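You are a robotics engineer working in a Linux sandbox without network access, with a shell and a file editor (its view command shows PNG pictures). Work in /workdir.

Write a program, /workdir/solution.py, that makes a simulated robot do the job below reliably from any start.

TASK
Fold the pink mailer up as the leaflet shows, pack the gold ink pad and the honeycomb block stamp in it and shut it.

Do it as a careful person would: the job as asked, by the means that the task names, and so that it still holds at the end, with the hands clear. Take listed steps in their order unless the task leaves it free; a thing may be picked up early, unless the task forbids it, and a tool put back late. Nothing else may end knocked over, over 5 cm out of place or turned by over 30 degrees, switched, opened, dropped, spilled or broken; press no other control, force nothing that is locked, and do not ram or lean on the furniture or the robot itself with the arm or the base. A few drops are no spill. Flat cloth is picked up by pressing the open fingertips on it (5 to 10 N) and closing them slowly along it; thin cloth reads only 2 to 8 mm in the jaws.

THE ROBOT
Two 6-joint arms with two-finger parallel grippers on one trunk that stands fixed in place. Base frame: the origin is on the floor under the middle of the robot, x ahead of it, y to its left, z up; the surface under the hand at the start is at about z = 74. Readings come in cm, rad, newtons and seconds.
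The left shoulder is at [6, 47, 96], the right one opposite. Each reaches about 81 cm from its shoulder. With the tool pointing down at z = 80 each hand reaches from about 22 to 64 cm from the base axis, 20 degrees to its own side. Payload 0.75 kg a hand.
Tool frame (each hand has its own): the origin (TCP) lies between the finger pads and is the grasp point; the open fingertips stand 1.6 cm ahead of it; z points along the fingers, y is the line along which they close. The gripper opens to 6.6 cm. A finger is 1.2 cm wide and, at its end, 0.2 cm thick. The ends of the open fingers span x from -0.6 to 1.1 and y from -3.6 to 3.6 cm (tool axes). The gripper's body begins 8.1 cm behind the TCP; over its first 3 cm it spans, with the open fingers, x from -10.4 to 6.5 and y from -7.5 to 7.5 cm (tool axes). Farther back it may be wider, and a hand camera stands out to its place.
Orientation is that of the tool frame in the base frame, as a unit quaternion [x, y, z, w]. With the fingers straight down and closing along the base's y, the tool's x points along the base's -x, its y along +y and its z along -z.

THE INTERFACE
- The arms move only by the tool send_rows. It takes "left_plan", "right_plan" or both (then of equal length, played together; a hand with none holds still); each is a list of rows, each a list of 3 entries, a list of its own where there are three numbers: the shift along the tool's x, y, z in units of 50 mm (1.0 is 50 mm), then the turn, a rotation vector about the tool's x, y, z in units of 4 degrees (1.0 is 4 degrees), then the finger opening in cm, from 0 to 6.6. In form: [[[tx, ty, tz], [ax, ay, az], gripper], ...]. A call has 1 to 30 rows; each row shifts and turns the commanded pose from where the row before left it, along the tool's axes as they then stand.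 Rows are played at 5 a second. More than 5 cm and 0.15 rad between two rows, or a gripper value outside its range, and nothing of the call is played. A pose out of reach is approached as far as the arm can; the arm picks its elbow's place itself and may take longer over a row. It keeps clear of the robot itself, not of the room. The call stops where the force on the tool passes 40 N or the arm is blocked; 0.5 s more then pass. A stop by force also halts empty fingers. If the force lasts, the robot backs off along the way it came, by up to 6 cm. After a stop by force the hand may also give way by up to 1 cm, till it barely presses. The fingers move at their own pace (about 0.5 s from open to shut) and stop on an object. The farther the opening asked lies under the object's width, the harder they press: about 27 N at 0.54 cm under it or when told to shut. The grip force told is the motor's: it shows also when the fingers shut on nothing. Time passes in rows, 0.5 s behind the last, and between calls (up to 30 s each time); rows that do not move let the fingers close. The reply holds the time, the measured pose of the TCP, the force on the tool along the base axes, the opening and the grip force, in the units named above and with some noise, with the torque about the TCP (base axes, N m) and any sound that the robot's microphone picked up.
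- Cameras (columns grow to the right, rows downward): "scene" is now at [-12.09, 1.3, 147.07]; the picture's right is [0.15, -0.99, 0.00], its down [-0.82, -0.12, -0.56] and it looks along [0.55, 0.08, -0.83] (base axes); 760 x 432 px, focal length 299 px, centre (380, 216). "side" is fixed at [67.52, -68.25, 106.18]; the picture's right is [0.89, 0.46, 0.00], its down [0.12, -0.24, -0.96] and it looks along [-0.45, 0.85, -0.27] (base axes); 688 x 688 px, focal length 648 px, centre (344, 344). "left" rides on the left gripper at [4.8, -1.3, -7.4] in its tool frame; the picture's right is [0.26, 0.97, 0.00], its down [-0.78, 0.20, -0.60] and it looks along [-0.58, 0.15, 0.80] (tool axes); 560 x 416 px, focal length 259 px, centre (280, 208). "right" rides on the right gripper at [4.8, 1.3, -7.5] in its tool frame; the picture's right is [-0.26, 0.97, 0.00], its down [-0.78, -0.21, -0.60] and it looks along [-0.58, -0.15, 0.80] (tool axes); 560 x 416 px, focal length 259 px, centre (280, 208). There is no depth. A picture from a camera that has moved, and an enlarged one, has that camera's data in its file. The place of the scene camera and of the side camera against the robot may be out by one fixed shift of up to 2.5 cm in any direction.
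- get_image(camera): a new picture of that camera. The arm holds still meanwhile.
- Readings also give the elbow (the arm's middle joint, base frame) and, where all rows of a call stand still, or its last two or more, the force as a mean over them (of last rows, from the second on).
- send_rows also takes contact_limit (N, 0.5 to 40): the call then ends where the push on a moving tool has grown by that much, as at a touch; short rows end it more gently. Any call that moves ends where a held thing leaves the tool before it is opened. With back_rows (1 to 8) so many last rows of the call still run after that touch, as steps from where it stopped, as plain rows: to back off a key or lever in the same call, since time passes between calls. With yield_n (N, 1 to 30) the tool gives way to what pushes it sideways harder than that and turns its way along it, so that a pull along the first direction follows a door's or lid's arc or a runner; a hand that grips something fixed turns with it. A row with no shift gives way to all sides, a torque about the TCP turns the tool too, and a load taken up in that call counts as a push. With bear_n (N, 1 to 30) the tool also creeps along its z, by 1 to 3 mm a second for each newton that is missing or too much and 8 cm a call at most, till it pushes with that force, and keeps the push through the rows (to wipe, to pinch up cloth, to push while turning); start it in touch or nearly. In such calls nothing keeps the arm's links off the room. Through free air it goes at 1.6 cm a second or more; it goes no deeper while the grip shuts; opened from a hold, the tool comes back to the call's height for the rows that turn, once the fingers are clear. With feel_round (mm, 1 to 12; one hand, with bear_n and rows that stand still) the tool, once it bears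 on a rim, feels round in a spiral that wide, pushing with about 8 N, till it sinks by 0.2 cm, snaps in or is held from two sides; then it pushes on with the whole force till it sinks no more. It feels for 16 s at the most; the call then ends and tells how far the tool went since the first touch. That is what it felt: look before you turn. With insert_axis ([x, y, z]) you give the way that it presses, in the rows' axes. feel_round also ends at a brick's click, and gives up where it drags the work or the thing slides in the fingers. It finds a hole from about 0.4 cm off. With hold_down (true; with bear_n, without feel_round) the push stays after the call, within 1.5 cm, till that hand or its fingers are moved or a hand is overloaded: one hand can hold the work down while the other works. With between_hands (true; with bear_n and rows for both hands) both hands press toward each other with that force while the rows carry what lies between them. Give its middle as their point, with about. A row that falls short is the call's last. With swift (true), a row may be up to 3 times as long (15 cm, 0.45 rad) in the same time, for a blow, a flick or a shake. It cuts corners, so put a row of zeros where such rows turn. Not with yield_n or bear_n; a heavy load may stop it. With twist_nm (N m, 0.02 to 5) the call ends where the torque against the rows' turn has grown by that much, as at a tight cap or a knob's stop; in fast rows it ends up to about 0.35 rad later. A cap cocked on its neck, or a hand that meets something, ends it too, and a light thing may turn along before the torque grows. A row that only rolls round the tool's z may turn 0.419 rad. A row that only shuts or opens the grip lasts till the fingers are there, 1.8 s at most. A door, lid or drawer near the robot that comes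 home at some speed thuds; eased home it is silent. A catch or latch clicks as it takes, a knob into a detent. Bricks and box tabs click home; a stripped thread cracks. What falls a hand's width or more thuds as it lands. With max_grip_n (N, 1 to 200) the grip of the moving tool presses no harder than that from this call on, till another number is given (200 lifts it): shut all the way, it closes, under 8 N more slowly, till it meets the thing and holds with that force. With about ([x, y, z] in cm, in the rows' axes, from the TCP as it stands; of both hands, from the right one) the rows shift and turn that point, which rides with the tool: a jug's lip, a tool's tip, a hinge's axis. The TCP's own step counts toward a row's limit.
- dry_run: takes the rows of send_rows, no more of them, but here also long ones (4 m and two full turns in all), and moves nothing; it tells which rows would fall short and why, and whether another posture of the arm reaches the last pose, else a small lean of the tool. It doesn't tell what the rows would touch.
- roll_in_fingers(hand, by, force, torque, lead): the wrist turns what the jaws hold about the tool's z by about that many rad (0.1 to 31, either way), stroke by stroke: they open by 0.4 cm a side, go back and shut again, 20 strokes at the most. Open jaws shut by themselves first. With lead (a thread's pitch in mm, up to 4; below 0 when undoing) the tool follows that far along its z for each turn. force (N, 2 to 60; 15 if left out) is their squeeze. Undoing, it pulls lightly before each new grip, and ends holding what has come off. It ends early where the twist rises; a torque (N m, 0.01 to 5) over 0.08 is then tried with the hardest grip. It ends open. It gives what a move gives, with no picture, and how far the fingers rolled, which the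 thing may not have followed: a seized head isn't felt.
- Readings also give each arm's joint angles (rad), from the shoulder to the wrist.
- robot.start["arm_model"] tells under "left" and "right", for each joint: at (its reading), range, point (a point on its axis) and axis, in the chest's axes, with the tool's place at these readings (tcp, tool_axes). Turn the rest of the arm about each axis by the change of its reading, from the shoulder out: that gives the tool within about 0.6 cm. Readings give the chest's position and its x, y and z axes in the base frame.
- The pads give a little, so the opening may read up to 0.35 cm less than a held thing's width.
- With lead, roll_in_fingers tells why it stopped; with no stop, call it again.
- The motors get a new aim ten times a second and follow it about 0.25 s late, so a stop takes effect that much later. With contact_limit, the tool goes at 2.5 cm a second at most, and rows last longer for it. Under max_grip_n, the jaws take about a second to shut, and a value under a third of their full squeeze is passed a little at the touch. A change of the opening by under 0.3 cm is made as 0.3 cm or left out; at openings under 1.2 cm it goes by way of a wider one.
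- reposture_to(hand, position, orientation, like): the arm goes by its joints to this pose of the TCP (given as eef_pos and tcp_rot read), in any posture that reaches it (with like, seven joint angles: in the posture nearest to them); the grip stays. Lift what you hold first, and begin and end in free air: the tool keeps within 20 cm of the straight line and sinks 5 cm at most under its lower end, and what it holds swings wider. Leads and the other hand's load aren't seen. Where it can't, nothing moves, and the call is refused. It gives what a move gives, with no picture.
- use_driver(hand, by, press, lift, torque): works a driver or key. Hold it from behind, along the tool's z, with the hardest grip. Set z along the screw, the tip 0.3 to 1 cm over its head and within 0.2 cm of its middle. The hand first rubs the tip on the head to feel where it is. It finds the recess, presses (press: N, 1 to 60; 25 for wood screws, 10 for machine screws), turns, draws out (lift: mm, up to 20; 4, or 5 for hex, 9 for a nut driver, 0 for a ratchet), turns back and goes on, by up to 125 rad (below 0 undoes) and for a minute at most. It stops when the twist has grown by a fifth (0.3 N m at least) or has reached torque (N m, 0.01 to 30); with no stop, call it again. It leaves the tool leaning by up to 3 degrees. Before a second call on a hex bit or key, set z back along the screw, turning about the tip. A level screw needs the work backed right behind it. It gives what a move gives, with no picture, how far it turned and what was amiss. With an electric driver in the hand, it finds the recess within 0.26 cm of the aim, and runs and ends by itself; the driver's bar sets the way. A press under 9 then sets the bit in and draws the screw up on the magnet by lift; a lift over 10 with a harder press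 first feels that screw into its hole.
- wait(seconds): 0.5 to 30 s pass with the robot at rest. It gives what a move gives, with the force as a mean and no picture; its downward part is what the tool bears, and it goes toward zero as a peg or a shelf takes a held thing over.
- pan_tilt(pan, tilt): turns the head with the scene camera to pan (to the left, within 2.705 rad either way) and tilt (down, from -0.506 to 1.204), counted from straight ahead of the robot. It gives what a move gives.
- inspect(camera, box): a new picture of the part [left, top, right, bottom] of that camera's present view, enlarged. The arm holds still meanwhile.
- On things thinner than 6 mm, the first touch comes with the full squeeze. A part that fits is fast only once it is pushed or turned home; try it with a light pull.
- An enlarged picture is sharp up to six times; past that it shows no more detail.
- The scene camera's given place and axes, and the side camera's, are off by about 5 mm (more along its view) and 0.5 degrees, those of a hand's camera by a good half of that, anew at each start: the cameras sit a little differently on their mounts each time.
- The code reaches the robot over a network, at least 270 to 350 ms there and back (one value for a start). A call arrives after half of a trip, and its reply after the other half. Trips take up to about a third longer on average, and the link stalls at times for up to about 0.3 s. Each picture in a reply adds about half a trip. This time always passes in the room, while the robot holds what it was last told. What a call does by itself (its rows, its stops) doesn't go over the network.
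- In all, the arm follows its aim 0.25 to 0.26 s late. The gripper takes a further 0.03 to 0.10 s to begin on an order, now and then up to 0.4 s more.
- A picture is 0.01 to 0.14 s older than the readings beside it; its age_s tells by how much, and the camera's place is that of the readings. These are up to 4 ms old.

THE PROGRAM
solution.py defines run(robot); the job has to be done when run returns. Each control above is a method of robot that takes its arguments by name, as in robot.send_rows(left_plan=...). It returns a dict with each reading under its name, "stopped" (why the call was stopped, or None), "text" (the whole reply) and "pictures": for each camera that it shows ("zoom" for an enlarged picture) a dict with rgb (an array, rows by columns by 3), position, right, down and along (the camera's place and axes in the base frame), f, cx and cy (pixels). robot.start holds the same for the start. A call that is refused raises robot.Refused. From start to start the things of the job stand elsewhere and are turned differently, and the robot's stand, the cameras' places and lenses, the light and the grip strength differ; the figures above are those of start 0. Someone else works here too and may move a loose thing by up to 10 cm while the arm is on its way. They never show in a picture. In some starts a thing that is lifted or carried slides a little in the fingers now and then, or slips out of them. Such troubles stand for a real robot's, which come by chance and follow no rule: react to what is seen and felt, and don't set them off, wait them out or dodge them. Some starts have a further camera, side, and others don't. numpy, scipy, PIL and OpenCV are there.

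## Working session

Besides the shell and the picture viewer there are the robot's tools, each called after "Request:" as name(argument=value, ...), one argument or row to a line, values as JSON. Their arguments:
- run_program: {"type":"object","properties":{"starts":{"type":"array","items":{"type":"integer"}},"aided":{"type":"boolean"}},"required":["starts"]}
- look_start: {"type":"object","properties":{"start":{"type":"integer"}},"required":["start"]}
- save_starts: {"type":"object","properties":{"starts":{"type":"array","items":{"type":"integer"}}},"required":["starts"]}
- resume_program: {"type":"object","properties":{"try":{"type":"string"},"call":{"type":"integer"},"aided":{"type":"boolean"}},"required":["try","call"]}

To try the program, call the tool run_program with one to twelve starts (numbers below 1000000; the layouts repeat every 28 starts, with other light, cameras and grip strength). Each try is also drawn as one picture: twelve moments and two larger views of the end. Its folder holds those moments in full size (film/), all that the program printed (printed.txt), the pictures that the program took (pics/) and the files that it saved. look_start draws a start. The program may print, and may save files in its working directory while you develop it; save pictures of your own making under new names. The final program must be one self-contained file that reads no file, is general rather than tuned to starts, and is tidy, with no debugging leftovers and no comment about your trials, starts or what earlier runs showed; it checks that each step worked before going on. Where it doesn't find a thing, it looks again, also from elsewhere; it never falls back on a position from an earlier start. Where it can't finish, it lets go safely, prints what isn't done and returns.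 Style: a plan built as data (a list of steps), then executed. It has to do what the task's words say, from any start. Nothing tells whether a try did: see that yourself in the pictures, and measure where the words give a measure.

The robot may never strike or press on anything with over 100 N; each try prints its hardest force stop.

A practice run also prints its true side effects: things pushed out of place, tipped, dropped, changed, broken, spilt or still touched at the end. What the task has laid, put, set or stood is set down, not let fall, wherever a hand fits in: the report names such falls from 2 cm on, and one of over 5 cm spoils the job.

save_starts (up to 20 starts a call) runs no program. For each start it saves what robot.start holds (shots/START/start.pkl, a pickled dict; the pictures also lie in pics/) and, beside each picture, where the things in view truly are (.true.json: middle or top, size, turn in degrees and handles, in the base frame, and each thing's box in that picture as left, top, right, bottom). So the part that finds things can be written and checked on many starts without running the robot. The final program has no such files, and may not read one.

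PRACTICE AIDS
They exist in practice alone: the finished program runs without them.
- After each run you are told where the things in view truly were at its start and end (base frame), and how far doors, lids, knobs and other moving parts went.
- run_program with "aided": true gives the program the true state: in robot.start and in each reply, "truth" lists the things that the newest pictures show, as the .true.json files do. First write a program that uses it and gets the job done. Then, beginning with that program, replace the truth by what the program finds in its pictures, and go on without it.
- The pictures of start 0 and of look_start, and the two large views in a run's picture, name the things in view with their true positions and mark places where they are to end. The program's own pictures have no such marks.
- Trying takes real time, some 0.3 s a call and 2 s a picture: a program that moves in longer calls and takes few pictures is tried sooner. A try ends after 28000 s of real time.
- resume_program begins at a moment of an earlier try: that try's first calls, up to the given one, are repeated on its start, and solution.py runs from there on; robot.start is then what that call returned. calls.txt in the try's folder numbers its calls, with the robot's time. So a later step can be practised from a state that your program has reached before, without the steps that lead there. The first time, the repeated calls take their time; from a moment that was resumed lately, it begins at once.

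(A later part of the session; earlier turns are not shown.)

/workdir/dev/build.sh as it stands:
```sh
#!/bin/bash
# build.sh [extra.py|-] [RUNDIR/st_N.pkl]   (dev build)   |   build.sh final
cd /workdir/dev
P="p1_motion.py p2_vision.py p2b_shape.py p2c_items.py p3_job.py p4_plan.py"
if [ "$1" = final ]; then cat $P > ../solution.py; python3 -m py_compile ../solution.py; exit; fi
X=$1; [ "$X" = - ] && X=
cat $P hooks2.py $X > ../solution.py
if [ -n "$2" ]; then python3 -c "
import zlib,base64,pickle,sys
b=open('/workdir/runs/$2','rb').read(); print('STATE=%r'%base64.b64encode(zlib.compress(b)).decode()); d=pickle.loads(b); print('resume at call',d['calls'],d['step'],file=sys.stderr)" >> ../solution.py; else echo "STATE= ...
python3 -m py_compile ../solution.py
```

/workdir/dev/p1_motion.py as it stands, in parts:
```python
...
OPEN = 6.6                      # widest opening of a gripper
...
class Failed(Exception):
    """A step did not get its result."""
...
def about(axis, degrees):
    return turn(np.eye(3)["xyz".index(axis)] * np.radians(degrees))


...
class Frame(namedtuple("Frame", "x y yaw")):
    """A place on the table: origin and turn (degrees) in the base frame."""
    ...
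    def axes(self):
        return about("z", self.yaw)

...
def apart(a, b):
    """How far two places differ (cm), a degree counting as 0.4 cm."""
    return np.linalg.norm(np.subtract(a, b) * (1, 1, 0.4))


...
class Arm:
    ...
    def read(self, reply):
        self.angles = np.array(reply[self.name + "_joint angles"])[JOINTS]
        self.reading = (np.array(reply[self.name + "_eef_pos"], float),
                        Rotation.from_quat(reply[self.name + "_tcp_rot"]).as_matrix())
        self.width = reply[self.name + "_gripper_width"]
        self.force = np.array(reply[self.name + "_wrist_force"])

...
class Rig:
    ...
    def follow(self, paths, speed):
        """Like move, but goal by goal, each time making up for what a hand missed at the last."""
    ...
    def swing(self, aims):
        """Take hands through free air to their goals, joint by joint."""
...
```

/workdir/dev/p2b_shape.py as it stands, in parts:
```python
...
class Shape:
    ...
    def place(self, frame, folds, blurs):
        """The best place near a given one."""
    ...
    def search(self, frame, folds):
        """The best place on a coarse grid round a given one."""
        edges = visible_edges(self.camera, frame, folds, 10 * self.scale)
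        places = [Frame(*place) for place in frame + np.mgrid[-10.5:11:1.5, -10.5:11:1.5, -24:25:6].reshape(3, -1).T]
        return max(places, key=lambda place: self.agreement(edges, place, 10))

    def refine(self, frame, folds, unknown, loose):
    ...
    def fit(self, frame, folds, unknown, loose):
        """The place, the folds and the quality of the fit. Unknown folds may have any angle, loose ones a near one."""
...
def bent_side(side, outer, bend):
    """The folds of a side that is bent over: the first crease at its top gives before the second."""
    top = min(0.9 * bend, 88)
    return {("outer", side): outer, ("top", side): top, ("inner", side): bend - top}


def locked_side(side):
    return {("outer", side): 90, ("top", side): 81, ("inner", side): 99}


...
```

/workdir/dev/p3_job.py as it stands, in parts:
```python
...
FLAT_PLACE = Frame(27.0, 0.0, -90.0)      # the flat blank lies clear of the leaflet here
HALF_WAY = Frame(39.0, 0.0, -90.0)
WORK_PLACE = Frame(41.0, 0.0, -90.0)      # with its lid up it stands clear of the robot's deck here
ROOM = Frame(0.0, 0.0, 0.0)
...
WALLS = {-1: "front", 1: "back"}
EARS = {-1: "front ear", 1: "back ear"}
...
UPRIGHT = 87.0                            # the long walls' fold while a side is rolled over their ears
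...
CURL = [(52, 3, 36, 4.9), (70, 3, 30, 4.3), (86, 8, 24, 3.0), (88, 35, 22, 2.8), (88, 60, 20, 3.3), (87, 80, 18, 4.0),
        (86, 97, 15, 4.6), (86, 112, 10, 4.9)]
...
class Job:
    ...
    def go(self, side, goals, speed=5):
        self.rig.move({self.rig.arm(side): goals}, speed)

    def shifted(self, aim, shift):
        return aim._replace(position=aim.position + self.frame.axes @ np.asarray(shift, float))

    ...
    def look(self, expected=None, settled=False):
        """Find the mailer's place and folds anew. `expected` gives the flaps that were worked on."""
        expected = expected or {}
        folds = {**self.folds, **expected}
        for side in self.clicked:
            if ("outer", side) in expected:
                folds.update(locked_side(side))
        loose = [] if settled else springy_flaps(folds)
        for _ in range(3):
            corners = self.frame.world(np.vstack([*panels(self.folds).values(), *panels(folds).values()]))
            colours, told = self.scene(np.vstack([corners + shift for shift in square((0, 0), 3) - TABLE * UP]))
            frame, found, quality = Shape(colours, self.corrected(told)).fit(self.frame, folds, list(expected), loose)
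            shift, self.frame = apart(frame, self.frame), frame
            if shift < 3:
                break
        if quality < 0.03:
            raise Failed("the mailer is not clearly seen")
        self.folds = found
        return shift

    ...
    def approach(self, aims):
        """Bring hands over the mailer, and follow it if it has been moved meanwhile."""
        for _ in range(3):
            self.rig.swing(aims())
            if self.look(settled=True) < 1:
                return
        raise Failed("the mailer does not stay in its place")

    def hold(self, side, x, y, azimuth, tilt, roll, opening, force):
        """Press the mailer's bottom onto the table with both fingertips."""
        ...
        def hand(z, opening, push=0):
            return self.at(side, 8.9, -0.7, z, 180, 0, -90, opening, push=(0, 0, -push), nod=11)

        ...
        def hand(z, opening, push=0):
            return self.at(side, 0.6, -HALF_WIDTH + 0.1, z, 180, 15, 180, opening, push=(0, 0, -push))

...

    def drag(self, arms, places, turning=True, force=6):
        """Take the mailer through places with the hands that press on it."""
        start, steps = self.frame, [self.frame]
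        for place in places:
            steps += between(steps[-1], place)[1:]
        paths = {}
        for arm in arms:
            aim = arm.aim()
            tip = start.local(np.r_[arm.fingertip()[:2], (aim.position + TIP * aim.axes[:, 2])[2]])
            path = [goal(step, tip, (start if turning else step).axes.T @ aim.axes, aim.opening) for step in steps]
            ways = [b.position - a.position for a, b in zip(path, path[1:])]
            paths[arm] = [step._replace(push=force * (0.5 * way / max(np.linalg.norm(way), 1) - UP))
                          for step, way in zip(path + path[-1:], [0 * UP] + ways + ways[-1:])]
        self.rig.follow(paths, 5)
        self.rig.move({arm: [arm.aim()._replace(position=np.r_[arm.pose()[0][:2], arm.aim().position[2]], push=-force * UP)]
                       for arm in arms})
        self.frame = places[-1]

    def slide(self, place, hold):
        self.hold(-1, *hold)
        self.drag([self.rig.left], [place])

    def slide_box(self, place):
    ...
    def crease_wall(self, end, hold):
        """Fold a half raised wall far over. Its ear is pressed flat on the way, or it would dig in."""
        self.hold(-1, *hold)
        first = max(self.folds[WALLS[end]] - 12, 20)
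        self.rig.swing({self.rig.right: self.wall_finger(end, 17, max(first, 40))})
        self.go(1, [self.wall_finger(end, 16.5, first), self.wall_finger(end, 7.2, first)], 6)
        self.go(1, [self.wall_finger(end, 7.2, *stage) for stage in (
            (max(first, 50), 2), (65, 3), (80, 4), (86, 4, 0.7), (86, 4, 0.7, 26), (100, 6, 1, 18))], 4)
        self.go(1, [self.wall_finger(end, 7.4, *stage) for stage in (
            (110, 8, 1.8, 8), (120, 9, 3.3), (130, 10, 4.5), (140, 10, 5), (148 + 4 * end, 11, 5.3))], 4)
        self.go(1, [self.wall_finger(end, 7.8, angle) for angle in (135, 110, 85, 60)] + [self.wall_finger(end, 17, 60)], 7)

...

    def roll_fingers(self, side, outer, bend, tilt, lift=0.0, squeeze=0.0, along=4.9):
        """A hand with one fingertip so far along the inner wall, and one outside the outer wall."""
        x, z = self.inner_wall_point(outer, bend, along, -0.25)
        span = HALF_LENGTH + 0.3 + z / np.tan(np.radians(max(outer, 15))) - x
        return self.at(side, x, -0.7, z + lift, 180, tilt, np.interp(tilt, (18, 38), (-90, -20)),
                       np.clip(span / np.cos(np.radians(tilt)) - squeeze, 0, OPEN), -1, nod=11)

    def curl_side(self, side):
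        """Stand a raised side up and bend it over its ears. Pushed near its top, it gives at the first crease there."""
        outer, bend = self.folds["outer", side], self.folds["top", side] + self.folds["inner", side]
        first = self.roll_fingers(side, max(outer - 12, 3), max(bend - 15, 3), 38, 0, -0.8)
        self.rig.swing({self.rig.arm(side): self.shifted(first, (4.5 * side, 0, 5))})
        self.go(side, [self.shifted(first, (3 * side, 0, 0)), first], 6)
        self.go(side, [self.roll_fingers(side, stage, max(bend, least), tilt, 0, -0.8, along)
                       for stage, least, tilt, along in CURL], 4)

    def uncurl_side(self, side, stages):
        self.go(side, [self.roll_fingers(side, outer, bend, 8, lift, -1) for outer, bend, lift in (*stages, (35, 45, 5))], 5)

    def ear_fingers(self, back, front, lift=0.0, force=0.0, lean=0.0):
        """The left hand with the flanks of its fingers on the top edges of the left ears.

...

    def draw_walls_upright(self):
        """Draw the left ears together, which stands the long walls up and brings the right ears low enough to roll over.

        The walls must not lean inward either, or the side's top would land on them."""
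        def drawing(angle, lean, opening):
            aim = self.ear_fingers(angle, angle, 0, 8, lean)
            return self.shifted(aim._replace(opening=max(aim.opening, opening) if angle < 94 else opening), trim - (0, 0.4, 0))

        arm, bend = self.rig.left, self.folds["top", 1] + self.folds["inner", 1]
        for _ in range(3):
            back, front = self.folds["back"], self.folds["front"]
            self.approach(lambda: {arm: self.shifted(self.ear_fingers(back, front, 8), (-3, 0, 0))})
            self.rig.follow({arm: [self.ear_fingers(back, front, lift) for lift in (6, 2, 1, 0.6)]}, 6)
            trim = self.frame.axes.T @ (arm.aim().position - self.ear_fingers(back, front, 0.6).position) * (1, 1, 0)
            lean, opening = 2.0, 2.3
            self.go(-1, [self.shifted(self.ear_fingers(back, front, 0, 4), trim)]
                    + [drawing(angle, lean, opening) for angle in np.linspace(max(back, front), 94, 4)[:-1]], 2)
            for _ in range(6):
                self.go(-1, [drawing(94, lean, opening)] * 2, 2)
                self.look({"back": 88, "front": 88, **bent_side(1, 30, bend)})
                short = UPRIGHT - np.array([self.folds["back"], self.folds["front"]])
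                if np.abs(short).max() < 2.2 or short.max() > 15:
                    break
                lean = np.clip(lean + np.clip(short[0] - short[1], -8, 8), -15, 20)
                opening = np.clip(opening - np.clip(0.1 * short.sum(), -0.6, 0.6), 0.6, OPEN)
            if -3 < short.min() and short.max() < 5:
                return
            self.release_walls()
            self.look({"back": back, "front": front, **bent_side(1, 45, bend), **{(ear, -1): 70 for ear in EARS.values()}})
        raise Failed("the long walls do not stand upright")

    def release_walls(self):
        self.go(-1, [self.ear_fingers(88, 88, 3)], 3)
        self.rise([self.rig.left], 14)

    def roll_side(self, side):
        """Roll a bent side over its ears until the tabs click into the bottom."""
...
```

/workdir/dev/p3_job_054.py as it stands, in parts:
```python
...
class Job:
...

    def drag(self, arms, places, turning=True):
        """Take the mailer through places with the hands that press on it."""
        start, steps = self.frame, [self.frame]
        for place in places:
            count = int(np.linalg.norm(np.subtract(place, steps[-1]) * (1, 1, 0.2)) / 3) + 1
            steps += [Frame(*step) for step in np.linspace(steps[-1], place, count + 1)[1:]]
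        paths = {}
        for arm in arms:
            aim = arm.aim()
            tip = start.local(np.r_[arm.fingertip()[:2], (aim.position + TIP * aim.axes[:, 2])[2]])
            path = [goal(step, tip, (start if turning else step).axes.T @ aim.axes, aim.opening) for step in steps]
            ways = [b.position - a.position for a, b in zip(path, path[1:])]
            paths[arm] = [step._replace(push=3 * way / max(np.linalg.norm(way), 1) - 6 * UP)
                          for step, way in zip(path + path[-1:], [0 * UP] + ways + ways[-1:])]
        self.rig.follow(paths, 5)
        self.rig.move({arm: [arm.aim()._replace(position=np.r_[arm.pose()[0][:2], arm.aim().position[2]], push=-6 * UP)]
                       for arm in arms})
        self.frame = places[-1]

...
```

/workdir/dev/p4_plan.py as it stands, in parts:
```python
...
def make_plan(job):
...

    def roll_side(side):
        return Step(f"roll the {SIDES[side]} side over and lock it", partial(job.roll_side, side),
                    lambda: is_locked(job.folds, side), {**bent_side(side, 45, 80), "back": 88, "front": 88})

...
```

```bash
cd /workdir/dev; cat p1_motion.py; cat hooks2.py
```

```text
import re
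from collections import namedtuple
from functools import partial

import cv2
import numpy as np
from scipy.ndimage import map_coordinates
from scipy.optimize import least_squares, minimize
from scipy.spatial.transform import Rotation

TABLE = 74.0                    # height of the table top (all lengths in cm)
TIP = 1.6                       # fingertips ahead of the TCP
OPEN = 6.6                      # widest opening of a gripper
UP = np.array([0.0, 0.0, 1.0])
JOINTS = [0, 1, 3, 4, 5, 6]     # the six moving joints among the seven that are read
JOINT_LAG = np.radians([0.28, 0.45, 0.5, 0.4, 0.3, 0.4])        # how far friction holds a joint back
JOINT_STIFFNESS = np.array([160.0, 260.0, 180.0, 40.0, 40.0, 15.0])  # N m per rad


class Failed(Exception):
    """A step did not get its result."""


# ---------------------------------------------------------------- geometry

def turn(vector):
    """Rotation matrix of a rotation vector (rad)."""
    return cv2.Rodrigues(np.asarray(vector, float))[0]


def turn_vector(matrix):
    return Rotation.from_matrix(matrix).as_rotvec()


def about(axis, degrees):
    return turn(np.eye(3)["xyz".index(axis)] * np.radians(degrees))


def polar(radius, degrees):
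    return radius * np.cos(np.radians(degrees)), radius * np.sin(np.radians(degrees))


def pointing(azimuth, tilt, roll=0.0):
    """Tool axes with the fingers leaning from straight down toward an azimuth; at roll 0 they close level."""
    return about("z", azimuth) @ about("y", 180 - tilt) @ about("z", roll)


class Frame(namedtuple("Frame", "x y yaw")):
    """A place on the table: origin and turn (degrees) in the base frame."""

    @property
    def axes(self):
        return about("z", self.yaw)

    def world(self, points):
        return np.asarray(points, float) @ self.axes.T + [self.x, self.y, TABLE]

    def local(self, points):
        return (np.asarray(points, float) - [self.x, self.y, TABLE]) @ self.axes


def apart(a, b):
    """How far two places differ (cm), a degree counting as 0.4 cm."""
    return np.linalg.norm(np.subtract(a, b) * (1, 1, 0.4))


def between(a, b):
    """Places from one to another, a few cm apart."""
    return [Frame(*place) for place in np.linspace(a, b, int(np.linalg.norm(np.subtract(b, a) * (1, 1, 0.2)) / 3) + 2)]


# Where a hand is to be: TCP, tool axes, opening, and the force (N) that it is to put on what it touches.
Goal = namedtuple("Goal", "position axes opening push")


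def goal(frame, point, axes, opening=0.0, finger=0, push=(0, 0, 0)):
    """The goal that puts a fingertip (-1, +1, or 0 for midway between the two) on a point of a frame."""
    axes = frame.axes @ axes
    return Goal(frame.world(point) - axes @ [0, finger * opening / 2, TIP], axes, opening,
                frame.axes @ np.asarray(push, float))


# ---------------------------------------------------------------- arms

class Arm:
    """One arm's kinematics. True joint angles are the read ones plus `offset`."""

    def __init__(self, name, start):
        model = start["arm_model"][name]
        chest = np.array(start["chest position"])
        self.name = name
        self.side = 1 if name == "right" else -1
        self.rest = np.array(model["at"])[JOINTS]
        self.limits = np.array(model["range"])[JOINTS] + [0.06, -0.06]
        self.points = np.array(model["point"])[JOINTS] + chest
        self.joint_axes = np.array([a / np.linalg.norm(a) for a in np.array(model["axis"])[JOINTS]])
        self.tcp = np.array(model["tcp"]) + chest
        self.tool = Rotation.from_matrix(np.array(model["tool_axes"]).T).as_matrix()
        self.offset = np.zeros(6)
        self.mount = np.zeros(6)
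        self.read(start)
        self.opening = float(np.clip(self.width, 0, OPEN))
        self.restart()

    def read(self, reply):
        self.angles = np.array(reply[self.name + "_joint angles"])[JOINTS]
        self.reading = (np.array(reply[self.name + "_eef_pos"], float),
                        Rotation.from_quat(reply[self.name + "_tcp_rot"]).as_matrix())
        self.width = reply[self.name + "_gripper_width"]
        self.force = np.array(reply[self.name + "_wrist_force"])

    def restart(self):
        """Go on from where the arm is, as the robot does after a stop."""
        self.command = self.reading
        self.target = self.angles + self.offset
        self.lead = np.zeros(6)
        self.push = np.zeros(3)

    def forward(self, angles):
        """TCP, tool axes and Jacobian."""
        axes, shift, points, lines = np.eye(3), np.zeros(3), [], []
        for point, axis, change in zip(self.points, self.joint_axes, angles - self.rest):
            points.append(axes @ point + shift)
            lines.append(axes @ axis)
            step = turn(lines[-1] * change)
            axes, shift = step @ axes, step @ (shift - points[-1]) + points[-1]
        tcp, lines = axes @ self.tcp + shift, np.array(lines)
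        return tcp, axes @ self.tool, np.vstack([np.cross(lines, tcp - points).T, lines.T])

    def inverse(self, position, axes, angles):
        """Joint angles near the given ones for a pose, and how far they miss it (cm; a rad counts as 2 cm)."""
        weight = np.array([1, 1, 1, 12, 12, 12])
        for _ in range(80):
            tcp, tool, jacobian = self.forward(angles)
            error = np.r_[position - tcp, turn_vector(axes @ tool.T)] * weight
            if np.linalg.norm(error) < 0.01:
                break
            jacobian = jacobian * weight[:, None]
            step = np.linalg.solve(jacobian.T @ jacobian + 0.2 * np.eye(6), jacobian.T @ error)
            angles = np.clip(angles + step * min(1, 0.3 / np.abs(step).max()), *self.limits.T)
        return angles, max(np.linalg.norm(error[:3]), np.linalg.norm(error[3:]) / 6)

    def posture(self, aim):
        """Joint angles for a goal with the wrist bent the usual way, or None if it is out of reach."""
        heading = np.arctan2(*(aim.position - self.points[0])[1::-1]) * self.joint_axes[0, 2]
        for roll in (0, -2, 2):
            angles, miss = self.inverse(aim.position, aim.axes, np.array([heading, 0.4, 1.6, 0, 1.0, roll]))
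            if miss < 0.05 and angles[4] > 0:
                return angles
        return None

    def reaches(self, goals):
        """Whether the arm can go through these goals in one posture."""
        angles = self.posture(goals[0])
        if angles is None:
            return False
        for aim in goals:
            angles, miss = self.inverse(aim.position, aim.axes, angles)
            if miss > 0.05:
                return False
        return True

    def pose(self):
        """The true TCP and tool axes."""
        return self.forward(self.angles + self.offset)[:2]

    def fingertip(self, finger=0):
        position, axes = self.pose()
        return position + axes @ [0, finger * self.width / 2, TIP]

    def aim(self):
        """The goal that the hand was last given."""
        return Goal(*self.forward(self.target)[:2], self.opening, self.push)

    def row(self, angles, opening, push):
        """The row that leads to true joint angles, allowing for joint friction and for a push."""
        change = angles - self.target
        self.lead = np.clip(self.lead + 3 * change, -JOINT_LAG, JOINT_LAG)
        self.target, self.opening, self.push = angles, opening, push
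        give = self.forward(angles)[2][:3].T @ push / 100 / JOINT_STIFFNESS
        position, axes, _ = self.forward(angles - self.offset + self.lead + give)
        shift = self.command[1].T @ (position - self.command[0])
        rotation = turn_vector(self.command[1].T @ axes)
        shift *= min(1, 4.9 / max(np.linalg.norm(shift), 1e-9))
        rotation *= min(1, 0.148 / max(np.linalg.norm(rotation), 1e-9))
        self.command = (self.command[0] + self.command[1] @ shift, self.command[1] @ turn(rotation))
        return [(shift / 5).tolist(), (np.degrees(rotation) / 4).tolist(), float(np.clip(opening, 0, OPEN))]


class Rig:
    """Moves the arms through goals."""

    def __init__(self, robot):
        self.robot = robot
        self.left, self.right = Arm("left", robot.start), Arm("right", robot.start)
        self.arms = (self.left, self.right)
        self.heard = ""

    def arm(self, side):
        return self.right if side > 0 else self.left

    def take(self, reply):
        for arm in self.arms:
            arm.read(reply)
        self.heard += reply["text"]
        return reply

    def play(self, tracks, carrying=False, **options):
        """Play lists of (joint angles, opening, push), one list per arm, all of one length.

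        Rows that would fall short, and the rest after a stop by force, are tried with lighter pushes."""
        done, stops, length = 0, 0, len(next(iter(tracks.values())))
        tracks = {arm: tracks.get(arm, [(arm.target, arm.opening, arm.push)] * length) for arm in self.arms}
        ease = 1.0
        while done < length:
            before = {arm: dict(vars(arm)) for arm in tracks}
            plans = {arm.name + "_plan": [arm.row(angles, opening, ease * push)
                                          for angles, opening, push in track[done:done + 30]]
                     for arm, track in tracks.items()}
            forecast = self.robot.dry_run(**plans)["text"]
            if "short" in forecast or "every row is in reach" not in forecast:
                for arm in tracks:
                    vars(arm).update(before[arm])
                if ease < 0.6:
                    raise Failed(forecast)
                ease *= 0.75
                continue
            stop = self.take(self.robot.send_rows(**plans, **options))["stopped"]
            if not stop:
                done += 30
                continue
            for arm in tracks:
                arm.restart()
            slipped, row = "left the tool" in stop, re.search(r"row (\d+)", stop)
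            stops += 0.25 if slipped else 1
            if carrying or stops > 2 or not row:
                raise Failed(stop)
            done += int(row.group(1)) - 1
            ease *= 1 if slipped else 0.6

    def move(self, paths, speed=8.0, slack=0.6, **options):
        """Take each hand along straight lines through its goals, in step with the other (speed in cm/s)."""
        last = {arm: arm.aim() for arm in paths}
        angles = {arm: arm.target for arm in paths}
        tracks = {arm: [] for arm in paths}
        for index in range(max(map(len, paths.values()))):
            aims = {arm: path[min(index, len(path) - 1)] for arm, path in paths.items()}
            turns = {arm: turn_vector(last[arm].axes.T @ aims[arm].axes) for arm in paths}
            rows = int(np.ceil(max(max(np.linalg.norm(aims[arm].position - last[arm].position) * 5 / speed,
                                       np.linalg.norm(turns[arm]) / 0.11,
                                       np.linalg.norm(aims[arm].push - last[arm].push) / 5,
                                       abs(aims[arm].opening - last[arm].opening) * 2 / speed, 1)
                                   for arm in paths) - 0.01))
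            for arm in paths:
                a, b = last[arm], aims[arm]
                for part in np.arange(1, rows + 1) / rows:
                    angles[arm], miss = arm.inverse(a.position + part * (b.position - a.position),
                                                    a.axes @ turn(part * turns[arm]), angles[arm])
                    if miss > slack:
                        raise Failed(f"the {arm.name} hand cannot reach {np.round(b.position)}")
                    tracks[arm].append((angles[arm], a.opening + part * (b.opening - a.opening),
                                        a.push + part * (b.push - a.push)))
            last = aims
        self.play(tracks, **options)

    def follow(self, paths, speed):
        """Like move, but goal by goal, each time making up for what a hand missed at the last."""
        trims = {arm: np.zeros(3) for arm in paths}
        for aims in zip(*paths.values()):
            self.move({arm: [aim._replace(position=aim.position + trims[arm])] for arm, aim in zip(paths, aims)}, speed)
            for arm, aim in zip(paths, aims):
                miss = (aim.position - arm.pose()[0]) * [1, 1, aim.push[2] > -5]
                trims[arm] = np.clip(trims[arm] + 0.7 * miss, -1.5, 1.5)

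    def swing(self, aims):
        """Take hands through free air to their goals, joint by joint."""
        ends = {arm: arm.posture(aim) for arm, aim in aims.items()}
        rows = 1
        for arm, end in ends.items():
            if end is None:
                raise Failed(f"the {arm.name} hand cannot reach {np.round(aims[arm].position)}")
            for part in np.linspace(0, 1, 5):
                rate = arm.forward(arm.target + part * (end - arm.target))[2] @ (end - arm.target)
                rows = max(rows, np.linalg.norm(rate[:3]) / 3.5, np.linalg.norm(rate[3:]) / 0.12,
                           np.abs(end - arm.target).max() / 0.15)
        parts = np.linspace(0, 1, int(np.ceil(rows)) + 1)[1:]
        self.play({arm: [(arm.target + part * (end - arm.target), aims[arm].opening, np.zeros(3)) for part in parts]
                   for arm, end in ends.items()})

    def pause(self, seconds=0.5):
        self.take(self.robot.wait(seconds=seconds))


# ---------------------------------------------------------------- dev hooks
import pickle, base64, zlib, traceback, sys, time
np.set_printoptions(precision=2, suppress=True, linewidth=200)
KEY={'front wall':'front','back wall':'back','lid':'lid','tuck flap':'tuck'}
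for _s,_n in ((-1,'left'),(1,'right')):
    for _k,_v in {'front ear':'front ear','back ear':'back ear','outer wall':'outer','wall top':'top','inner wall':'inner','lid wing':'wing'}.items(): KEY[_n+' '+_k]=(_v,_s)
N=lambda k:{'front':'F','back':'B'}.get(k,k) if isinstance(k,str) else 'LR'[k[1]>0]+k[0].replace('back ear','be').replace('front ear','fe').replace('outer','out').replace('inner','in')
LOG=open('dev.txt','w'); _print=print; BRIEF=[]
def print(*a): _print(*a,file=LOG); LOG.flush()
class Spy:
    def __init__(s,robot,calls): s._r=robot; s.start=robot.start; s.Refused=robot.Refused; s.calls=calls; s.truth={}; s.fresh=set(); s.note(robot.start); s.job=None
    def note(s,r):
        if r.get('truth'): s.fresh=set()
        for t in r.get('truth') or []: s.truth[t['name']]=t; s.fresh.add(t['name'])
    def __getattr__(s,n):
        f=getattr(s._r,n)
        def call(**k):
            r=f(**k); s.calls+=1; s.note(r)
            if n=='send_rows':
                known=('t:','chest','head','stops so')+tuple(h+k for h in ('left_','right_') for k in ('eef','tcp','wrist','gripper','joint','elbow'))+('left joints allow','right joints allow')
                extra=[l for l in r['text'].split('\n') if not l.startswith(known) and 'joints allow' not in l and 'mean force' not in l]
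                if extra: print('  ![%d]'%s.calls,' / '.join(extra)[:260])
            return r
        return call
def tframe(j):
    T=j.robot.truth; m=T['pink mailer']; yaw=m['yaw']
    ps={'left outer wall':(-9.32,0),'right outer wall':(9.32,0),'front wall':(0,-5.9),'back wall':(0,5.9)}
    A=[(ps[k],T['pink mailer '+k]['pivot'][:2]) for k in ps if 'pink mailer '+k in j.robot.fresh]+[((0,0),m['centre'][:2])]
    a=np.array([x[0] for x in A],float); b=np.array([x[1] for x in A])
    if len(A)>2:
        a0,b0=a-a.mean(0),b-b.mean(0); y=np.degrees(np.arctan2((a0[:,0]*b0[:,1]-a0[:,1]*b0[:,0]).sum(),(a0*b0).sum())); yaw=np.clip(y,yaw-.5,yaw+.5)
    return Frame(*(b-a@about('z',yaw)[:2,:2].T).mean(0),yaw)
def tfolds(j): return {KEY[n[12:]]:t['now'] for n,t in j.robot.truth.items() if n[12:] in KEY and 'now' in t and n in j.robot.fresh}
SHOWN={}
def st(j,tag='',arms=(),finger=0):
    R=j.robot; m=R.truth.get('pink mailer')
    h=' '.join('%s=%d'%(N(k),round(v)) for k,v in tfolds(j).items() if abs(v-SHOWN.get(k,0))>=1.5 and not SHOWN.update({k:v}))
    s=' '.join('%s%s e%s F%s w%.2f'%(a.name[0],np.round(j.frame.local(a.fingertip(finger*a.side)),1),np.round(j.frame.axes.T@(a.pose()[0]-a.aim().position),1),np.round(j.frame.axes.T@a.force).astype(int),a.width) for a in arms)
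    print('  %d %s |'%(R.calls,tag),h,'|',m and '%s %s %s %d t%d'%(*m['centre'],m['yaw'],m['tilt']),s)
_move=Rig.move
def move(rig,paths,*a,**k):
    f=sys._getframe(1)
    while f.f_code.co_name in('go','follow','carry','lower'): f=f.f_back
    try: _move(rig,paths,*a,**k)
    finally:
        if rig.robot.job.frame is not None and f.f_code.co_name!='rise': st(rig.robot.job,f.f_code.co_name,list(paths))
Rig.move=move
_fit=Shape.fit; LAST={}
def fit(S,frame,folds,unknown,loose):
    t=time.time(); r=_fit(S,frame,folds,unknown,loose); LAST.update(q=r[2],t=time.time()-t,prior=(tuple(frame),dict(folds),unknown,loose),cam=tuple(S.camera)); return r
Shape.fit=fit
_best=Shape.best
def best(S,frame,folds,choices,blur,doubt=np.inf):
    r=_best(S,frame,folds,choices,blur,doubt)
    if len(choices)==46 and blur<2: print('  ! side lid',r['lid'],'true',tfolds(JOB).get('lid'),np.round(np.subtract(frame,JOB.frame),1),[int(S.score(frame,{**folds,**c},blur)) for c in choices[:5]+choices[18:26]])
    return r
Shape.best=best
_scene=Job.scene
def scene(j,corners):
    r=_scene(j,corners); LAST['rgb']=r[0].rgb; return r
Job.scene=scene
_look=Job.look
def look(j,expected=None,settled=False):
    try: return _look(j,expected,settled)
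    finally:
        T=tfolds(j); e=np.subtract(j.frame,tframe(j)) if T else np.zeros(3)
        if getattr(j,'tied',None) is None: j.tied=e; print(' tied',e)
        bad=' '.join('%s %d/%d'%(N(k),j.folds[k],v) for k,v in T.items() if abs(j.folds[k]-v)>5)
        print(' LOOK%s %d q%.2f'%('.' if settled else '',j.robot.calls,LAST['q']),np.round(j.frame,1),'err',np.round(e-j.tied,1),' '.join('%s=%d'%(N(k),j.folds[k]) for k in (expected or {})),'MISFIT '+bad if bad else '')
        if not settled or expected or apart(e,j.tied)>0.5:
            pickle.dump(dict(jpg=cv2.imencode('.png',LAST['rgb'])[1],cam=LAST['cam'],prior=LAST['prior'],frame=tuple(np.add(tframe(j),j.tied)) if T else tuple(j.frame),folds={**j.folds,**T},fresh=set(T)),open('ob_%04d.pkl'%j.robot.calls,'wb'))
Job.look=look
_match=match_item
def match_item(item,rgb,camera,centre,reach,floor=0.0):
    p,q=_match(item,rgb,camera,centre,reach,floor); t=JOB.robot.truth.get(item.name)
    print(' ITEM',JOB.robot.calls,item.name[:5],'q%.2f'%q,np.round(p,1),'floor %.1f'%floor,t and ('true',t['centre'],t['yaw'],t['tilt'],item.name in JOB.robot.fresh)); return p,q
def plain(o):
    if isinstance(o,Item): return ('@item',o.name)
    if isinstance(o,tuple) and hasattr(o,'_fields'): return ('@nt',type(o).__name__,[plain(x) for x in o])
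    if isinstance(o,(list,set)): return type(o)(plain(x) for x in o)
    if isinstance(o,dict): return {plain(k):plain(x) for k,x in o.items()}
    return o
def unplain(o):
    if isinstance(o,tuple) and len(o) and isinstance(o[0],str):
        if o[0]=='@item': return PAD if o[1]==PAD.name else STAMP
        if o[0]=='@nt': return globals()[o[1]](*[unplain(x) for x in o[2]])
    if isinstance(o,(list,set)): return type(o)(unplain(x) for x in o)
    if isinstance(o,dict): return {unplain(k):unplain(x) for k,x in o.items()}
    return o
def save(j,name):
    d=dict(calls=j.robot.calls,step=name,truth=j.robot.truth,start={k:v for k,v in j.robot.start.items() if k not in('pictures','truth')},
           job=plain({k:v for k,v in vars(j).items() if k not in('robot','rig')}),arms=[dict(vars(a)) for a in j.rig.arms])
    pickle.dump(d,open('st_%d.pkl'%j.robot.calls,'wb'))
_attempt=attempt
def attempt(job,step):
    save(job,step.name); print('STEP',job.robot.calls,step.name)
    if BRIEF and BRIEF[-1][0]==step.name: BRIEF[-1][1]+=1
    else: BRIEF.append([step.name,1])
    _attempt(job,step)
    if not step.done(): print('NOT DONE',step.name)
def snap(j,q=(0,0,4),half=16,cam='scene'):
    c=j.overview if cam=='scene' else j.side_cam; p=j.frame.world(q); u,v=c.project(p); hw=half*c.f/((p-c.position)@c.axes[:,2]); W,H=2*c.centre; hh=hw*H/W
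    j.robot.inspect(camera=cam,box=[max(0,int(u-hw)),max(0,int(v-hh)),min(int(W),int(u+hw)),min(int(H),int(v+hh))])
UNTIL=FROM=None; experiment=None
def run(robot):
    global JOB
    d=pickle.loads(zlib.decompress(base64.b64decode(STATE))) if STATE else None
    R=Spy(robot,d['calls'] if d else 0)
    if d: R.start=d['start']; R.truth={**d['truth'],**R.truth}
    JOB=j=Job(R); R.job=j
    if d:
        for a,v in zip(j.rig.arms,d['arms']): vars(a).update(v)
        vars(j).update(unplain(d['job']))
    elif 'side' in robot.start['pictures']: j.side_cam=Camera.of(robot.start['pictures']['side'])
    plan=make_plan(j); names=[s.name for s in plan]
    if not experiment: plan=plan[names.index(FROM or d['step']) if d else 0:names.index(UNTIL)+1 if UNTIL else None]
    try:
        left=experiment(j) if experiment else execute(j,plan)
        _print('UNDONE: '+left[0].name if left else 'ALL DONE','| repeated:',[b for b in BRIEF if b[1]>1],'lid',j.robot.truth.get('pink mailer lid',{}).get('now'))
    except Exception: _print(traceback.format_exc()[-700:]); print(traceback.format_exc())
```

```bash
cd /workdir/dev; cat p2b_shape.py
```

```text
# ---------------------------------------------------------------- the folded mailer in a picture

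PANELS = [None] + list(FLAPS)
GRID = 0.05                       # cell size of the map of the flat blank
GRID_CORNER = np.array([-25.0, -15.0])


def panel_tables():
    """A map of the flat blank with each panel's number, and points along the panels' rims."""
    numbers = np.full((1000, 1000), 255, np.uint8)
    rims = []
    for number, name in enumerate(PANELS):
        polygon = FLAPS[name][3] if name else BOTTOM
        if cv2.contourArea(np.float32(polygon), True) < 0:
            polygon = polygon[::-1]
        cv2.fillPoly(numbers, [np.int32(np.round((polygon - GRID_CORNER) / GRID))[:, ::-1]], number)
        points, outward = rim_points([polygon], 0.6)
        cut = np.ones(len(points), bool)
        for flap, (parent, point, direction, _) in FLAPS.items():
            if name in (flap, parent):
                cut &= np.abs((points - point) @ direction[::-1]) > 0.01
        rims.append((np.full(len(points), number), lifted(points, CARD / 2), lifted(outward, 0), cut))
    return (numbers, *map(np.concatenate, zip(*rims)))


PANEL_MAP, EDGE_PANEL, EDGE_POINT, EDGE_OUTWARD, EDGE_CUT = panel_tables()

# The panels' rims that a camera should see: points of the outline against the room with the way out across it in
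# the picture, and points of cut edges that show in front of other panels; all with weights.
Edges = namedtuple("Edges", "outline across outline_weight cuts cut_weight")


def visible_edges(camera, frame, folds, reach):
    """The edges of a mailer with these folds; `reach` is how many pixels to either side have to be clear."""
    axes, shifts = map(np.array, zip(*hinged(folds).values()))
    eye, view = frame.local(camera.position), frame.axes.T @ camera.axes
    eyes = np.einsum("pij,pi->pj", axes, eye - shifts).astype(np.float32)

    def depths(rays):
        """How far along each ray each panel is met (infinite where it is not)."""
        rays = np.float32(rays) @ np.float32(axes)
        far = (CARD / 2 - eyes[:, 2:]) / (rays[..., 2] + 1e-9)
        cells = np.clip((eyes[:, None, :2] + far[..., None] * rays[..., :2] - GRID_CORNER) / GRID, 0, 999).astype(int)
        return np.where(PANEL_MAP[cells[..., 0], cells[..., 1]] == np.arange(len(PANELS))[:, None], far, np.inf)

    turns = axes[EDGE_PANEL]
    points = np.einsum("nij,nj->ni", turns, EDGE_POINT) + shifts[EDGE_PANEL]
    outward, normal = np.einsum("nij,nj->ni", turns, EDGE_OUTWARD), turns[:, :, 2]
    rays = points - eye
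    distance = np.linalg.norm(rays, axis=1)
    rays /= distance[:, None]
    seen = depths(rays).min(0) > distance - 0.12
    points, outward, normal, rays, cut = (values[seen] for values in (points, outward, normal, rays, EDGE_CUT))
    across = np.cross(np.cross(normal, outward), rays)
    length = np.linalg.norm(across, axis=1)
    across *= (np.sign((across * outward).sum(1)) / (length + 1e-9))[:, None]
    step = across * max(reach / camera.f, 0.003)
    inner, outer = (np.isfinite(depths(rays + way * step)).any(0) for way in (-1, 1))
    surface = np.where(cut[:, None], -np.sign((normal * rays).sum(1))[:, None] * normal, across) * CARD / 2
    facing = -(outward * rays).sum(1)
    on_outline, dashed = inner & ~outer, cut & (facing > 0.3) & (points[:, 2] > 0.5)
    return Edges((points + surface)[on_outline], (across @ view[:, :2])[on_outline],
                 (length * np.where(cut, 1, 0.5))[on_outline], points[dashed], (length * np.minimum(1.5 * facing, 1))[dashed])


class Shape:
    """Fits the mailer's place and folds to a picture taken from about that distance."""

    def __init__(self, colours, camera, distance=90.0):
        self.camera = camera
        self.scale = camera.f / distance / 10       # pixels to a millimetre at the mailer
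        self.votes = np.float32(colours.pink) - (~colours.pink & (colours.light > 0.55 * colours.table_light))
        size = 2 * int(2.5 * self.scale) + 3
        green = np.log(colours.rgb[..., 1:].min(-1).astype(np.float32) + 20)
        lines = cv2.morphologyEx(green, cv2.MORPH_TOPHAT, cv2.getStructuringElement(cv2.MORPH_ELLIPSE, (size, size)))
        dashes = cv2.GaussianBlur(np.clip(lines * 4 - 0.4, 0, 1), (0, 0), 1.5 * self.scale)
        self.dashes = (np.minimum(5 * dashes, 2) - 1) * cv2.GaussianBlur(np.abs(self.votes), (0, 0), 3 * self.scale)
        self.blurred = {}

    def agreement(self, edges, frame, blur):
        """How well edges at a place agree with the picture, blurred by so many millimetres."""
        reach = blur * self.scale
        if blur not in self.blurred:
            self.blurred[blur] = cv2.GaussianBlur(self.votes, (0, 0), reach)
        pixels = self.camera.project(frame.world(edges.outline))
        inside, outside = (sample(self.blurred[blur], pixels + way * reach * edges.across) for way in (-1, 1))
        total = np.minimum(inside, -outside) @ edges.outline_weight
        if blur < 4:
            total += 0.7 * sample(self.dashes, self.camera.project(frame.world(edges.cuts))) @ edges.cut_weight
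        return total

    def score(self, frame, folds, blur):
        return self.agreement(visible_edges(self.camera, frame, folds, blur * self.scale), frame, blur)

    def place(self, frame, folds, blurs):
        """The best place near a given one."""
        for blur in blurs:
            edges = visible_edges(self.camera, frame, folds, blur * self.scale)
            simplex = frame + np.vstack([np.zeros(3), np.diag([0.1, 0.1, 0.4])]) * blur
            frame = Frame(*minimize(lambda place: -self.agreement(edges, Frame(*place), blur), frame, method="Nelder-Mead",
                                    options={"initial_simplex": simplex, "xatol": 0.02, "fatol": 0.1}).x)
        return frame

    def best(self, frame, folds, choices, blur, doubt=np.inf):
        """The best of several changes to the folds; with a doubt (degrees), large changes count against."""
        def merit(choice):
            return (self.score(frame, {**folds, **choice}, blur)
                    - sum((angle - folds[name]) ** 2 for name, angle in choice.items()) / doubt ** 2)

        return {**folds, **max(choices, key=merit)}

    def search(self, frame, folds):
        """The best place on a coarse grid round a given one."""
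        edges = visible_edges(self.camera, frame, folds, 10 * self.scale)
        places = [Frame(*place) for place in frame + np.mgrid[-10.5:11:1.5, -10.5:11:1.5, -24:25:6].reshape(3, -1).T]
        return max(places, key=lambda place: self.agreement(edges, place, 10))

    def refine(self, frame, folds, unknown, loose):
        frame = self.place(frame, folds, (10, 5))
        for blur in (3, 1.5):
            for name in unknown:
                folds = self.best(frame, folds, fold_choices(name, unknown), 3)
            for name in springy_flaps(folds):
                if name in loose or name in unknown:
                    changes = np.arange(-4, 5) * blur * fineness(name)
                    folds = self.best(frame, folds, [{name: folds[name] + change} for change in changes], blur, 6)
            frame = self.place(frame, folds, (blur,))
        edges = visible_edges(self.camera, frame, folds, 2 * self.scale)
        return frame, folds, self.agreement(edges, frame, 2) / (edges.outline_weight.sum() + 1)

    def fit(self, frame, folds, unknown, loose):
        """The place, the folds and the quality of the fit. Unknown folds may have any angle, loose ones a near one."""
        near, elsewhere = self.refine(frame, folds, unknown, loose), self.search(frame, folds)
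        if apart(elsewhere, near[0]) > 2.5:
            far = self.refine(elsewhere, folds, unknown, loose)
            if far[2] > near[2] + 0.05:
                return far
        return near


def fold_choices(name, unknown):
    """The angles that a flap may rest at, together with the flaps that hang on it."""
    if name[0] == "outer":
        return [bent_side(name[1], outer, bend) for outer in range(0, 71, 5)
                for bend in (0, 12, 25, 40, 55, 70, 90, 110)] + [{}]
    if name[0] in ("top", "inner"):
        return [{}]
    if name == "lid":
        return [{name: angle, "tuck": tuck} for angle in range(0, 91, 3) for tuck in (57, 68, 90)]
    if (f"{name} ear", 1) in unknown:
        return [{name: angle, (f"{name} ear", 1): ear} for angle in np.arange(0, 91, 4 * fineness(name)) for ear in (5, 22, 40)]
    return [{name: angle} for angle in np.arange(0, 115, 3 * fineness(name))]


def fineness(name):
    """How much finer than usual a fold's angle has to be sought, because a long flap hangs on it."""
    return {"back": 0.4, "lid": 0.5}.get(name, 1.0)


def bent_side(side, outer, bend):
    """The folds of a side that is bent over: the first crease at its top gives before the second."""
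    top = min(0.9 * bend, 88)
    return {("outer", side): outer, ("top", side): top, ("inner", side): bend - top}


def locked_side(side):
    return {("outer", side): 90, ("top", side): 81, ("inner", side): 99}


def is_locked(folds, side):
    return folds["inner", side] > 94


def springy_flaps(folds):
    """The flaps that have been folded and may since have moved a little."""
    def free(name):
        if isinstance(name, str):
            return True
        return name[0] == "wing" or name[0] != "inner" and not is_locked(folds, name[1])

    return [name for name in FLAPS if folds[name] > 5 and free(name)]
```

```bash
cd /workdir/dev; cp p3_job.py p3_job_089.py; python3 - <<'P'
import re
def sub(f,a,b):
    s=open(f).read(); assert s.count(a)==1,(f,a,s.count(a)); open(f,'w').write(s.replace(a,b))
J='p3_job.py'
sub(J,'HALF_WAY = Frame(39.0, 0.0, -90.0)','HALF_WAY = Frame(39.0, 0.0, -87.0)')
sub(J,'WORK_PLACE = Frame(41.0, 0.0, -90.0)','WORK_PLACE = Frame(41.0, 0.0, -87.0)')
sub(J,'def drag(self, arms, places, turning=True, force=6):','def drag(self, arms, places, turning=True):')
sub(J,'push=force * (0.5 * way','push=6 * (0.5 * way')
sub(J,'''        self.hold(-1, *hold)
        self.drag([self.rig.left], [place])
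''','''        """Slide the mailer with one hand. It turns along only while it travels, and by less than the hand does."""
        self.hold(-1, *hold)
        x, y, yaw = np.subtract(place, self.frame)
        detour = np.clip((0.7 * abs(yaw) - np.hypot(x, y)) / 2, 0, 4)
        end = place._replace(yaw=place.yaw + np.clip(0.3 * yaw, -4, 4))
        self.drag([self.rig.left], [Frame(*np.add(self.frame, end) / 2 - (detour, 0, 0)), end])
''')
sub(J,'''        first = max(self.folds[WALLS[end]] - 12, 20)
''','''        first = max(self.folds[WALLS[end]] - 12, 20)
        yaw = 26 if end > 0 else np.clip(self.frame.yaw + 118, 12, 26)     # the forearm turns no farther
''')
sub(J,'(86, 4, 0.7, 26), (100, 6, 1, 18))], 4)','(86, 4, 0.7, yaw), (100, 6, 1, 0.7 * yaw))], 4)')
sub(J,'''                folds.update(locked_side(side))''','''                folds.update(locked_side(side), back=88, front=88)''')
sub('p4_plan.py','''{**bent_side(side, 45, 80), "back": 88, "front": 88})''','''{**bent_side(side, 45, 80), **walls})''')
sub('p4_plan.py','''    def roll_side(side):
''','''    def roll_side(side):
        walls = {"back": 65, "front": 75} if side > 0 else {"back": 88, "front": 88}
''')
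S='p2b_shape.py'
sub(S,'''        frame = self.place(frame, folds, (10, 5))
        for blur in (3, 1.5):''','''        for blur in (3, 1.5):''')
sub(S,'''        near, elsewhere = self.refine(frame, folds, unknown, loose), self.search(frame, folds)
        if apart(elsewhere, near[0]) > 2.5:
            far = self.refine(elsewhere, folds, unknown, loose)
''','''        near = self.refine(self.place(frame, folds, (10, 5)), folds, unknown, loose)
        if near[2] < 0.2 and unknown:       # folds that are far from the expected ones may have misled the placing
            near = max(near, self.refine(frame, folds, unknown, loose), key=lambda fit: fit[2])
        elsewhere = self.search(frame, near[1] if near[2] > 0.2 else folds)
        if apart(elsewhere, near[0]) > 2.5:
            far = self.refine(self.place(elsewhere, folds, (10, 5)), folds, unknown, loose)
''')
s=open(J).read()
a=s.index('    def draw_walls_upright(self):'); b=s.index('    def release_walls(self):')
s=s[:a]+'''    def draw_walls_upright(self):
        """Draw the left ears together, which stands the long walls up and brings the right ears low enough to roll over."""
        def drawing(angle):
            aim = self.ear_fingers(angle, angle, 0, 8, 2)
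            return self.shifted(aim._replace(opening=max(aim.opening, 2.3) if angle < 94 else 2.3), trim - (0, 0.4, 0))

        arm, bend = self.rig.left, self.folds["top", 1] + self.folds["inner", 1]
        for _ in range(3):
            back, front = self.folds["back"], self.folds["front"]
            self.approach(lambda: {arm: self.shifted(self.ear_fingers(back, front, 8), (-3, 0, 0))})
            self.rig.follow({arm: [self.ear_fingers(back, front, lift) for lift in (6, 2, 1, 0.6)]}, 6)
            trim = self.frame.axes.T @ (arm.aim().position - self.ear_fingers(back, front, 0.6).position) * (1, 1, 0)
            self.go(-1, [self.shifted(self.ear_fingers(back, front, 0, 4), trim)]
                    + [drawing(angle) for angle in (*np.linspace(max(back, front), 94, 4), 94)], 2)
            if self.level_walls(bent_side(1, 30, bend)):
                return
            self.release_walls()
            self.look({"back": back, "front": front, **bent_side(1, 45, bend), **{(ear, -1): 70 for ear in EARS.values()}})
        raise Failed("the long walls do not stand upright")

    def level_walls(self, expected):
        """Lean and open the hand on the left ears until both long walls stand upright. Tells whether they do.

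        They must not lean inward either, or the side's top would land on them."""
        for _ in range(6):
            self.look({"back": 88, "front": 88, **expected})
            short = UPRIGHT - np.array([self.folds["back"], self.folds["front"]])
            if np.abs(short).max() < 2.2 or short.max() > 15:
                break
            aim, lean = self.rig.left.aim(), np.clip(short[0] - short[1], -8, 8)
            leaning = self.shifted(aim._replace(axes=aim.axes @ about("z", -lean)), (0, -0.04 * lean, 0))
            opening = np.clip(aim.opening - np.clip(0.1 * short.sum(), -0.6, 0.6), 0.6, OPEN)
            self.go(-1, [(leaning if abs(leaning.axes[2, 1]) < 0.35 else aim)._replace(opening=opening)] * 2, 2)
        return -3 < short.min() and short.max() < 5

'''+s[b:]
a=s.index('    def curl_side(self, side):'); b=s.index('    def uncurl_side(')
s=s[:a]+'''    def curl_side(self, side):
        """Stand a raised side up and bend it over its ears. Pushed near its top, it gives at the first crease there."""
        outer, bend = self.folds["outer", side], self.folds["top", side] + self.folds["inner", side]
        first = self.roll_fingers(side, max(outer - 12, 3), max(bend - 15, 3), 38, opening=2.5)
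        self.rig.swing({self.rig.arm(side): self.shifted(first, (4.5 * side, 0, 5))})
        self.go(side, [self.shifted(first, (3 * side, 0, 0)), first], 6)
        for stages in (CURL[:3], CURL[3:]):
            if stages[0][1] > 10 and side > 0:
                self.folds.update(bent_side(side, 86, max(bend, 8)))
                self.level_walls({})
            self.go(side, [self.roll_fingers(side, stage, max(bend, least), tilt, 0, np.interp(bend, (25, 60), (-0.8, 0.6)), along)
                           for stage, least, tilt, along in stages], 4)

'''+s[b:]
s=s.replace('''lift=0.0, squeeze=0.0, along=4.9):''','''lift=0.0, squeeze=0.0, along=4.9, opening=None):''')
s=s.replace('''                       np.clip(span / np.cos(np.radians(tilt)) - squeeze, 0, OPEN), -1, nod=11)''','''                       opening or np.clip(span / np.cos(np.radians(tilt)) - squeeze, 0, OPEN), -1, nod=11)''')
open(J,'w').write(s)
P
cat x13.py; ./build.sh x13.py 087_start5/st_514.pkl; grep -n "" /dev/null; ./s.sh 087_start5 514 600 | head -40
```

```text
UNTIL='roll the right side over and lock it'
_mp=make_plan
def make_plan(j): return [s._replace(tries=1) for s in _mp(j)]
LOOK 514 q0.37 [39 1.2 -94] err [0 0.1 0.2] Rout=48 Rtop=0 Rin=0
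STEP 514 roll the right side over and lock it
LOOK 517 q0.37 [39 1.2 -94] err [0 0.1 0.2]
519 draw_walls_upright | | 39.2 1.2 74.1 -94 t0 l[-7.7 1 13] e[-0.2 0.3 -0.1] F[-2 -5 4] w6.59
521 draw_walls_upright | | 39.2 1.2 74.1 -94 t0 l[-7.6 0.8 9.1] e[-0.2 0.3 -0.1] F[-3 -4 4] w6.59
523 draw_walls_upright | | 39.2 1.2 74.1 -94 t0 l[-7.6 0.7 8.2] e[-0.2 0.3 0] F[-3 -6 5] w6.59
525 draw_walls_upright | | 39.2 1.2 74.1 -94 t0 l[-7.5 0.7 7.7] e[-0.1 0.3 -0] F[-2 -4 4] w6.59
527 draw_walls_upright | B=79 lid=-1 F=82 Rfe=76 | 39.3 1.2 74.1 -94 t0 l[-7.6 0.1 6.6] e[-0.2 0.8 0.7] F[-6 -6 21] w3.65
529 draw_walls_upright | Rbe=75 B=84 Lfe=78 F=88 Rfe=82 | 39.3 1.2 74.1 -94 t0 l[-7.4 0.1 6.1] e[0 0.8 0.9] F[-7 -9 24] w2.07
LOOK 530 q0.37 [39.1 1.2 -94] err [0.1 0.1 0.1] B=83 F=90 Rout=31 Rtop=0 Rin=0
532 draw_walls_upright | B=87 Lfe=83 F=84 Lbe=80 Rfe=75 | 39.3 1.2 74.1 -94 t0 l[-7.1 -0.2 6.1] e[0.1 0.8 0.9] F[-1 0 18] w2.11
LOOK 533 q0.37 [39.1 1.1 -94.1] err [0.1 0.1 0.1] B=87 F=85 Rout=20 Rtop=0 Rin=0
537 curl_side | Rout=20 | 39.3 1.2 74.1 -94 t0 r[21.2 -0.7 1.7] e[0.3 0 -0.2] F[10 -7 5] w0.00
541 curl_side | Rbe=90 Rout=90 Rtop=69 Rin=37 Lfe=79 F=82 Rfe=90 | 39.4 1.2 74.1 -94 t0 r[7.6 -0.1 4.7] e[0 0.5 0.2] F[6 -2 3] w6.57
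543 press_tabs_home | Rtop=70 Rin=97 | 39.4 1.2 74.1 -94 t0 r[8.4 -0.1 2.6] e[0.2 0.6 -0.2] F[-7 5 0] w1.82
545 pinch | Rtop=66 Rin=114 | 39.4 1.3 74.1 -94 t0 r[8.8 -0.1 2.5] e[0.4 0.5 0.1] F[-2 3 6] w0.84
547 pinch | Rtop=62 Rin=117 | 39.4 1.3 74.1 -94 t0 r[8.8 -0.1 2.5] e[0 0.5 0.2] F[-6 4 4] w0.89
549 pinch | | 39.4 1.3 74.1 -94 t0 r[8.9 -0.1 2.4] e[0.1 0.4 0.2] F[6 -2 13] w0.82
551 pinch | Rtop=64 | 39.4 1.3 74.1 -94 t0 r[8.8 -0.2 2.5] e[0 0.4 0.4] F[8 -4 14] w0.86
553 pinch | Rin=115 | 39.4 1.3 74.1 -94 t0 r[9 -0.1 2.4] e[0.2 0.5 0.2] F[11 -5 13] w1.04
555 pinch | Rtop=68 Rin=112 Lfe=77 Lbe=78 | 39.3 1.1 74.1 -95 t0 r[9 -0.9 0.7] e[0 -0.3 -1] F[-8 6 9] w0.89
557 pinch | | 39.3 1.1 74.1 -95 t0 r[9 -0.9 0.3] e[0 -0.3 -0.5] F[2 -3 23] w0.89
559 pinch | | 39.3 1.1 74.1 -95 t0 r[9 -1 0.3] e[0 -0.3 -0.5] F[-3 2 25] w0.87
561 pinch | | 39.3 1.1 74.1 -95 t0 r[9 -1 0.2] e[0 -0.4 -0.6] F[-6 3 4] w0.82
563 uncurl_side | Rtop=30 Rin=55 | 39.3 1.1 74.3 -95 t1 r[18.8 -0.9 13.3] e[-0.1 -0.2 -0.4] F[0 -1 -5] w6.40
565 release_walls | B=66 Rout=37 Lfe=70 F=75 Lbe=73 | 39.3 1.1 74.1 -95 t0 l[-7.4 0.2 8.1] e[-0.3 0.2 -0.6] F[0 -1 -4] w3.12
LOOK 572 q-0.07 [39 0.3 -94.8] err [0 -0.7 -0.2] Rout=20 Rtop=0 Rin=0 B=87 F=85 MIS Rout 20/37 Rtop 0/29 Rin 0/54 Lfe 82/69
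Cannot go on: the mailer is not clearly seen
resume at call 514 roll the right side over and lock it
```

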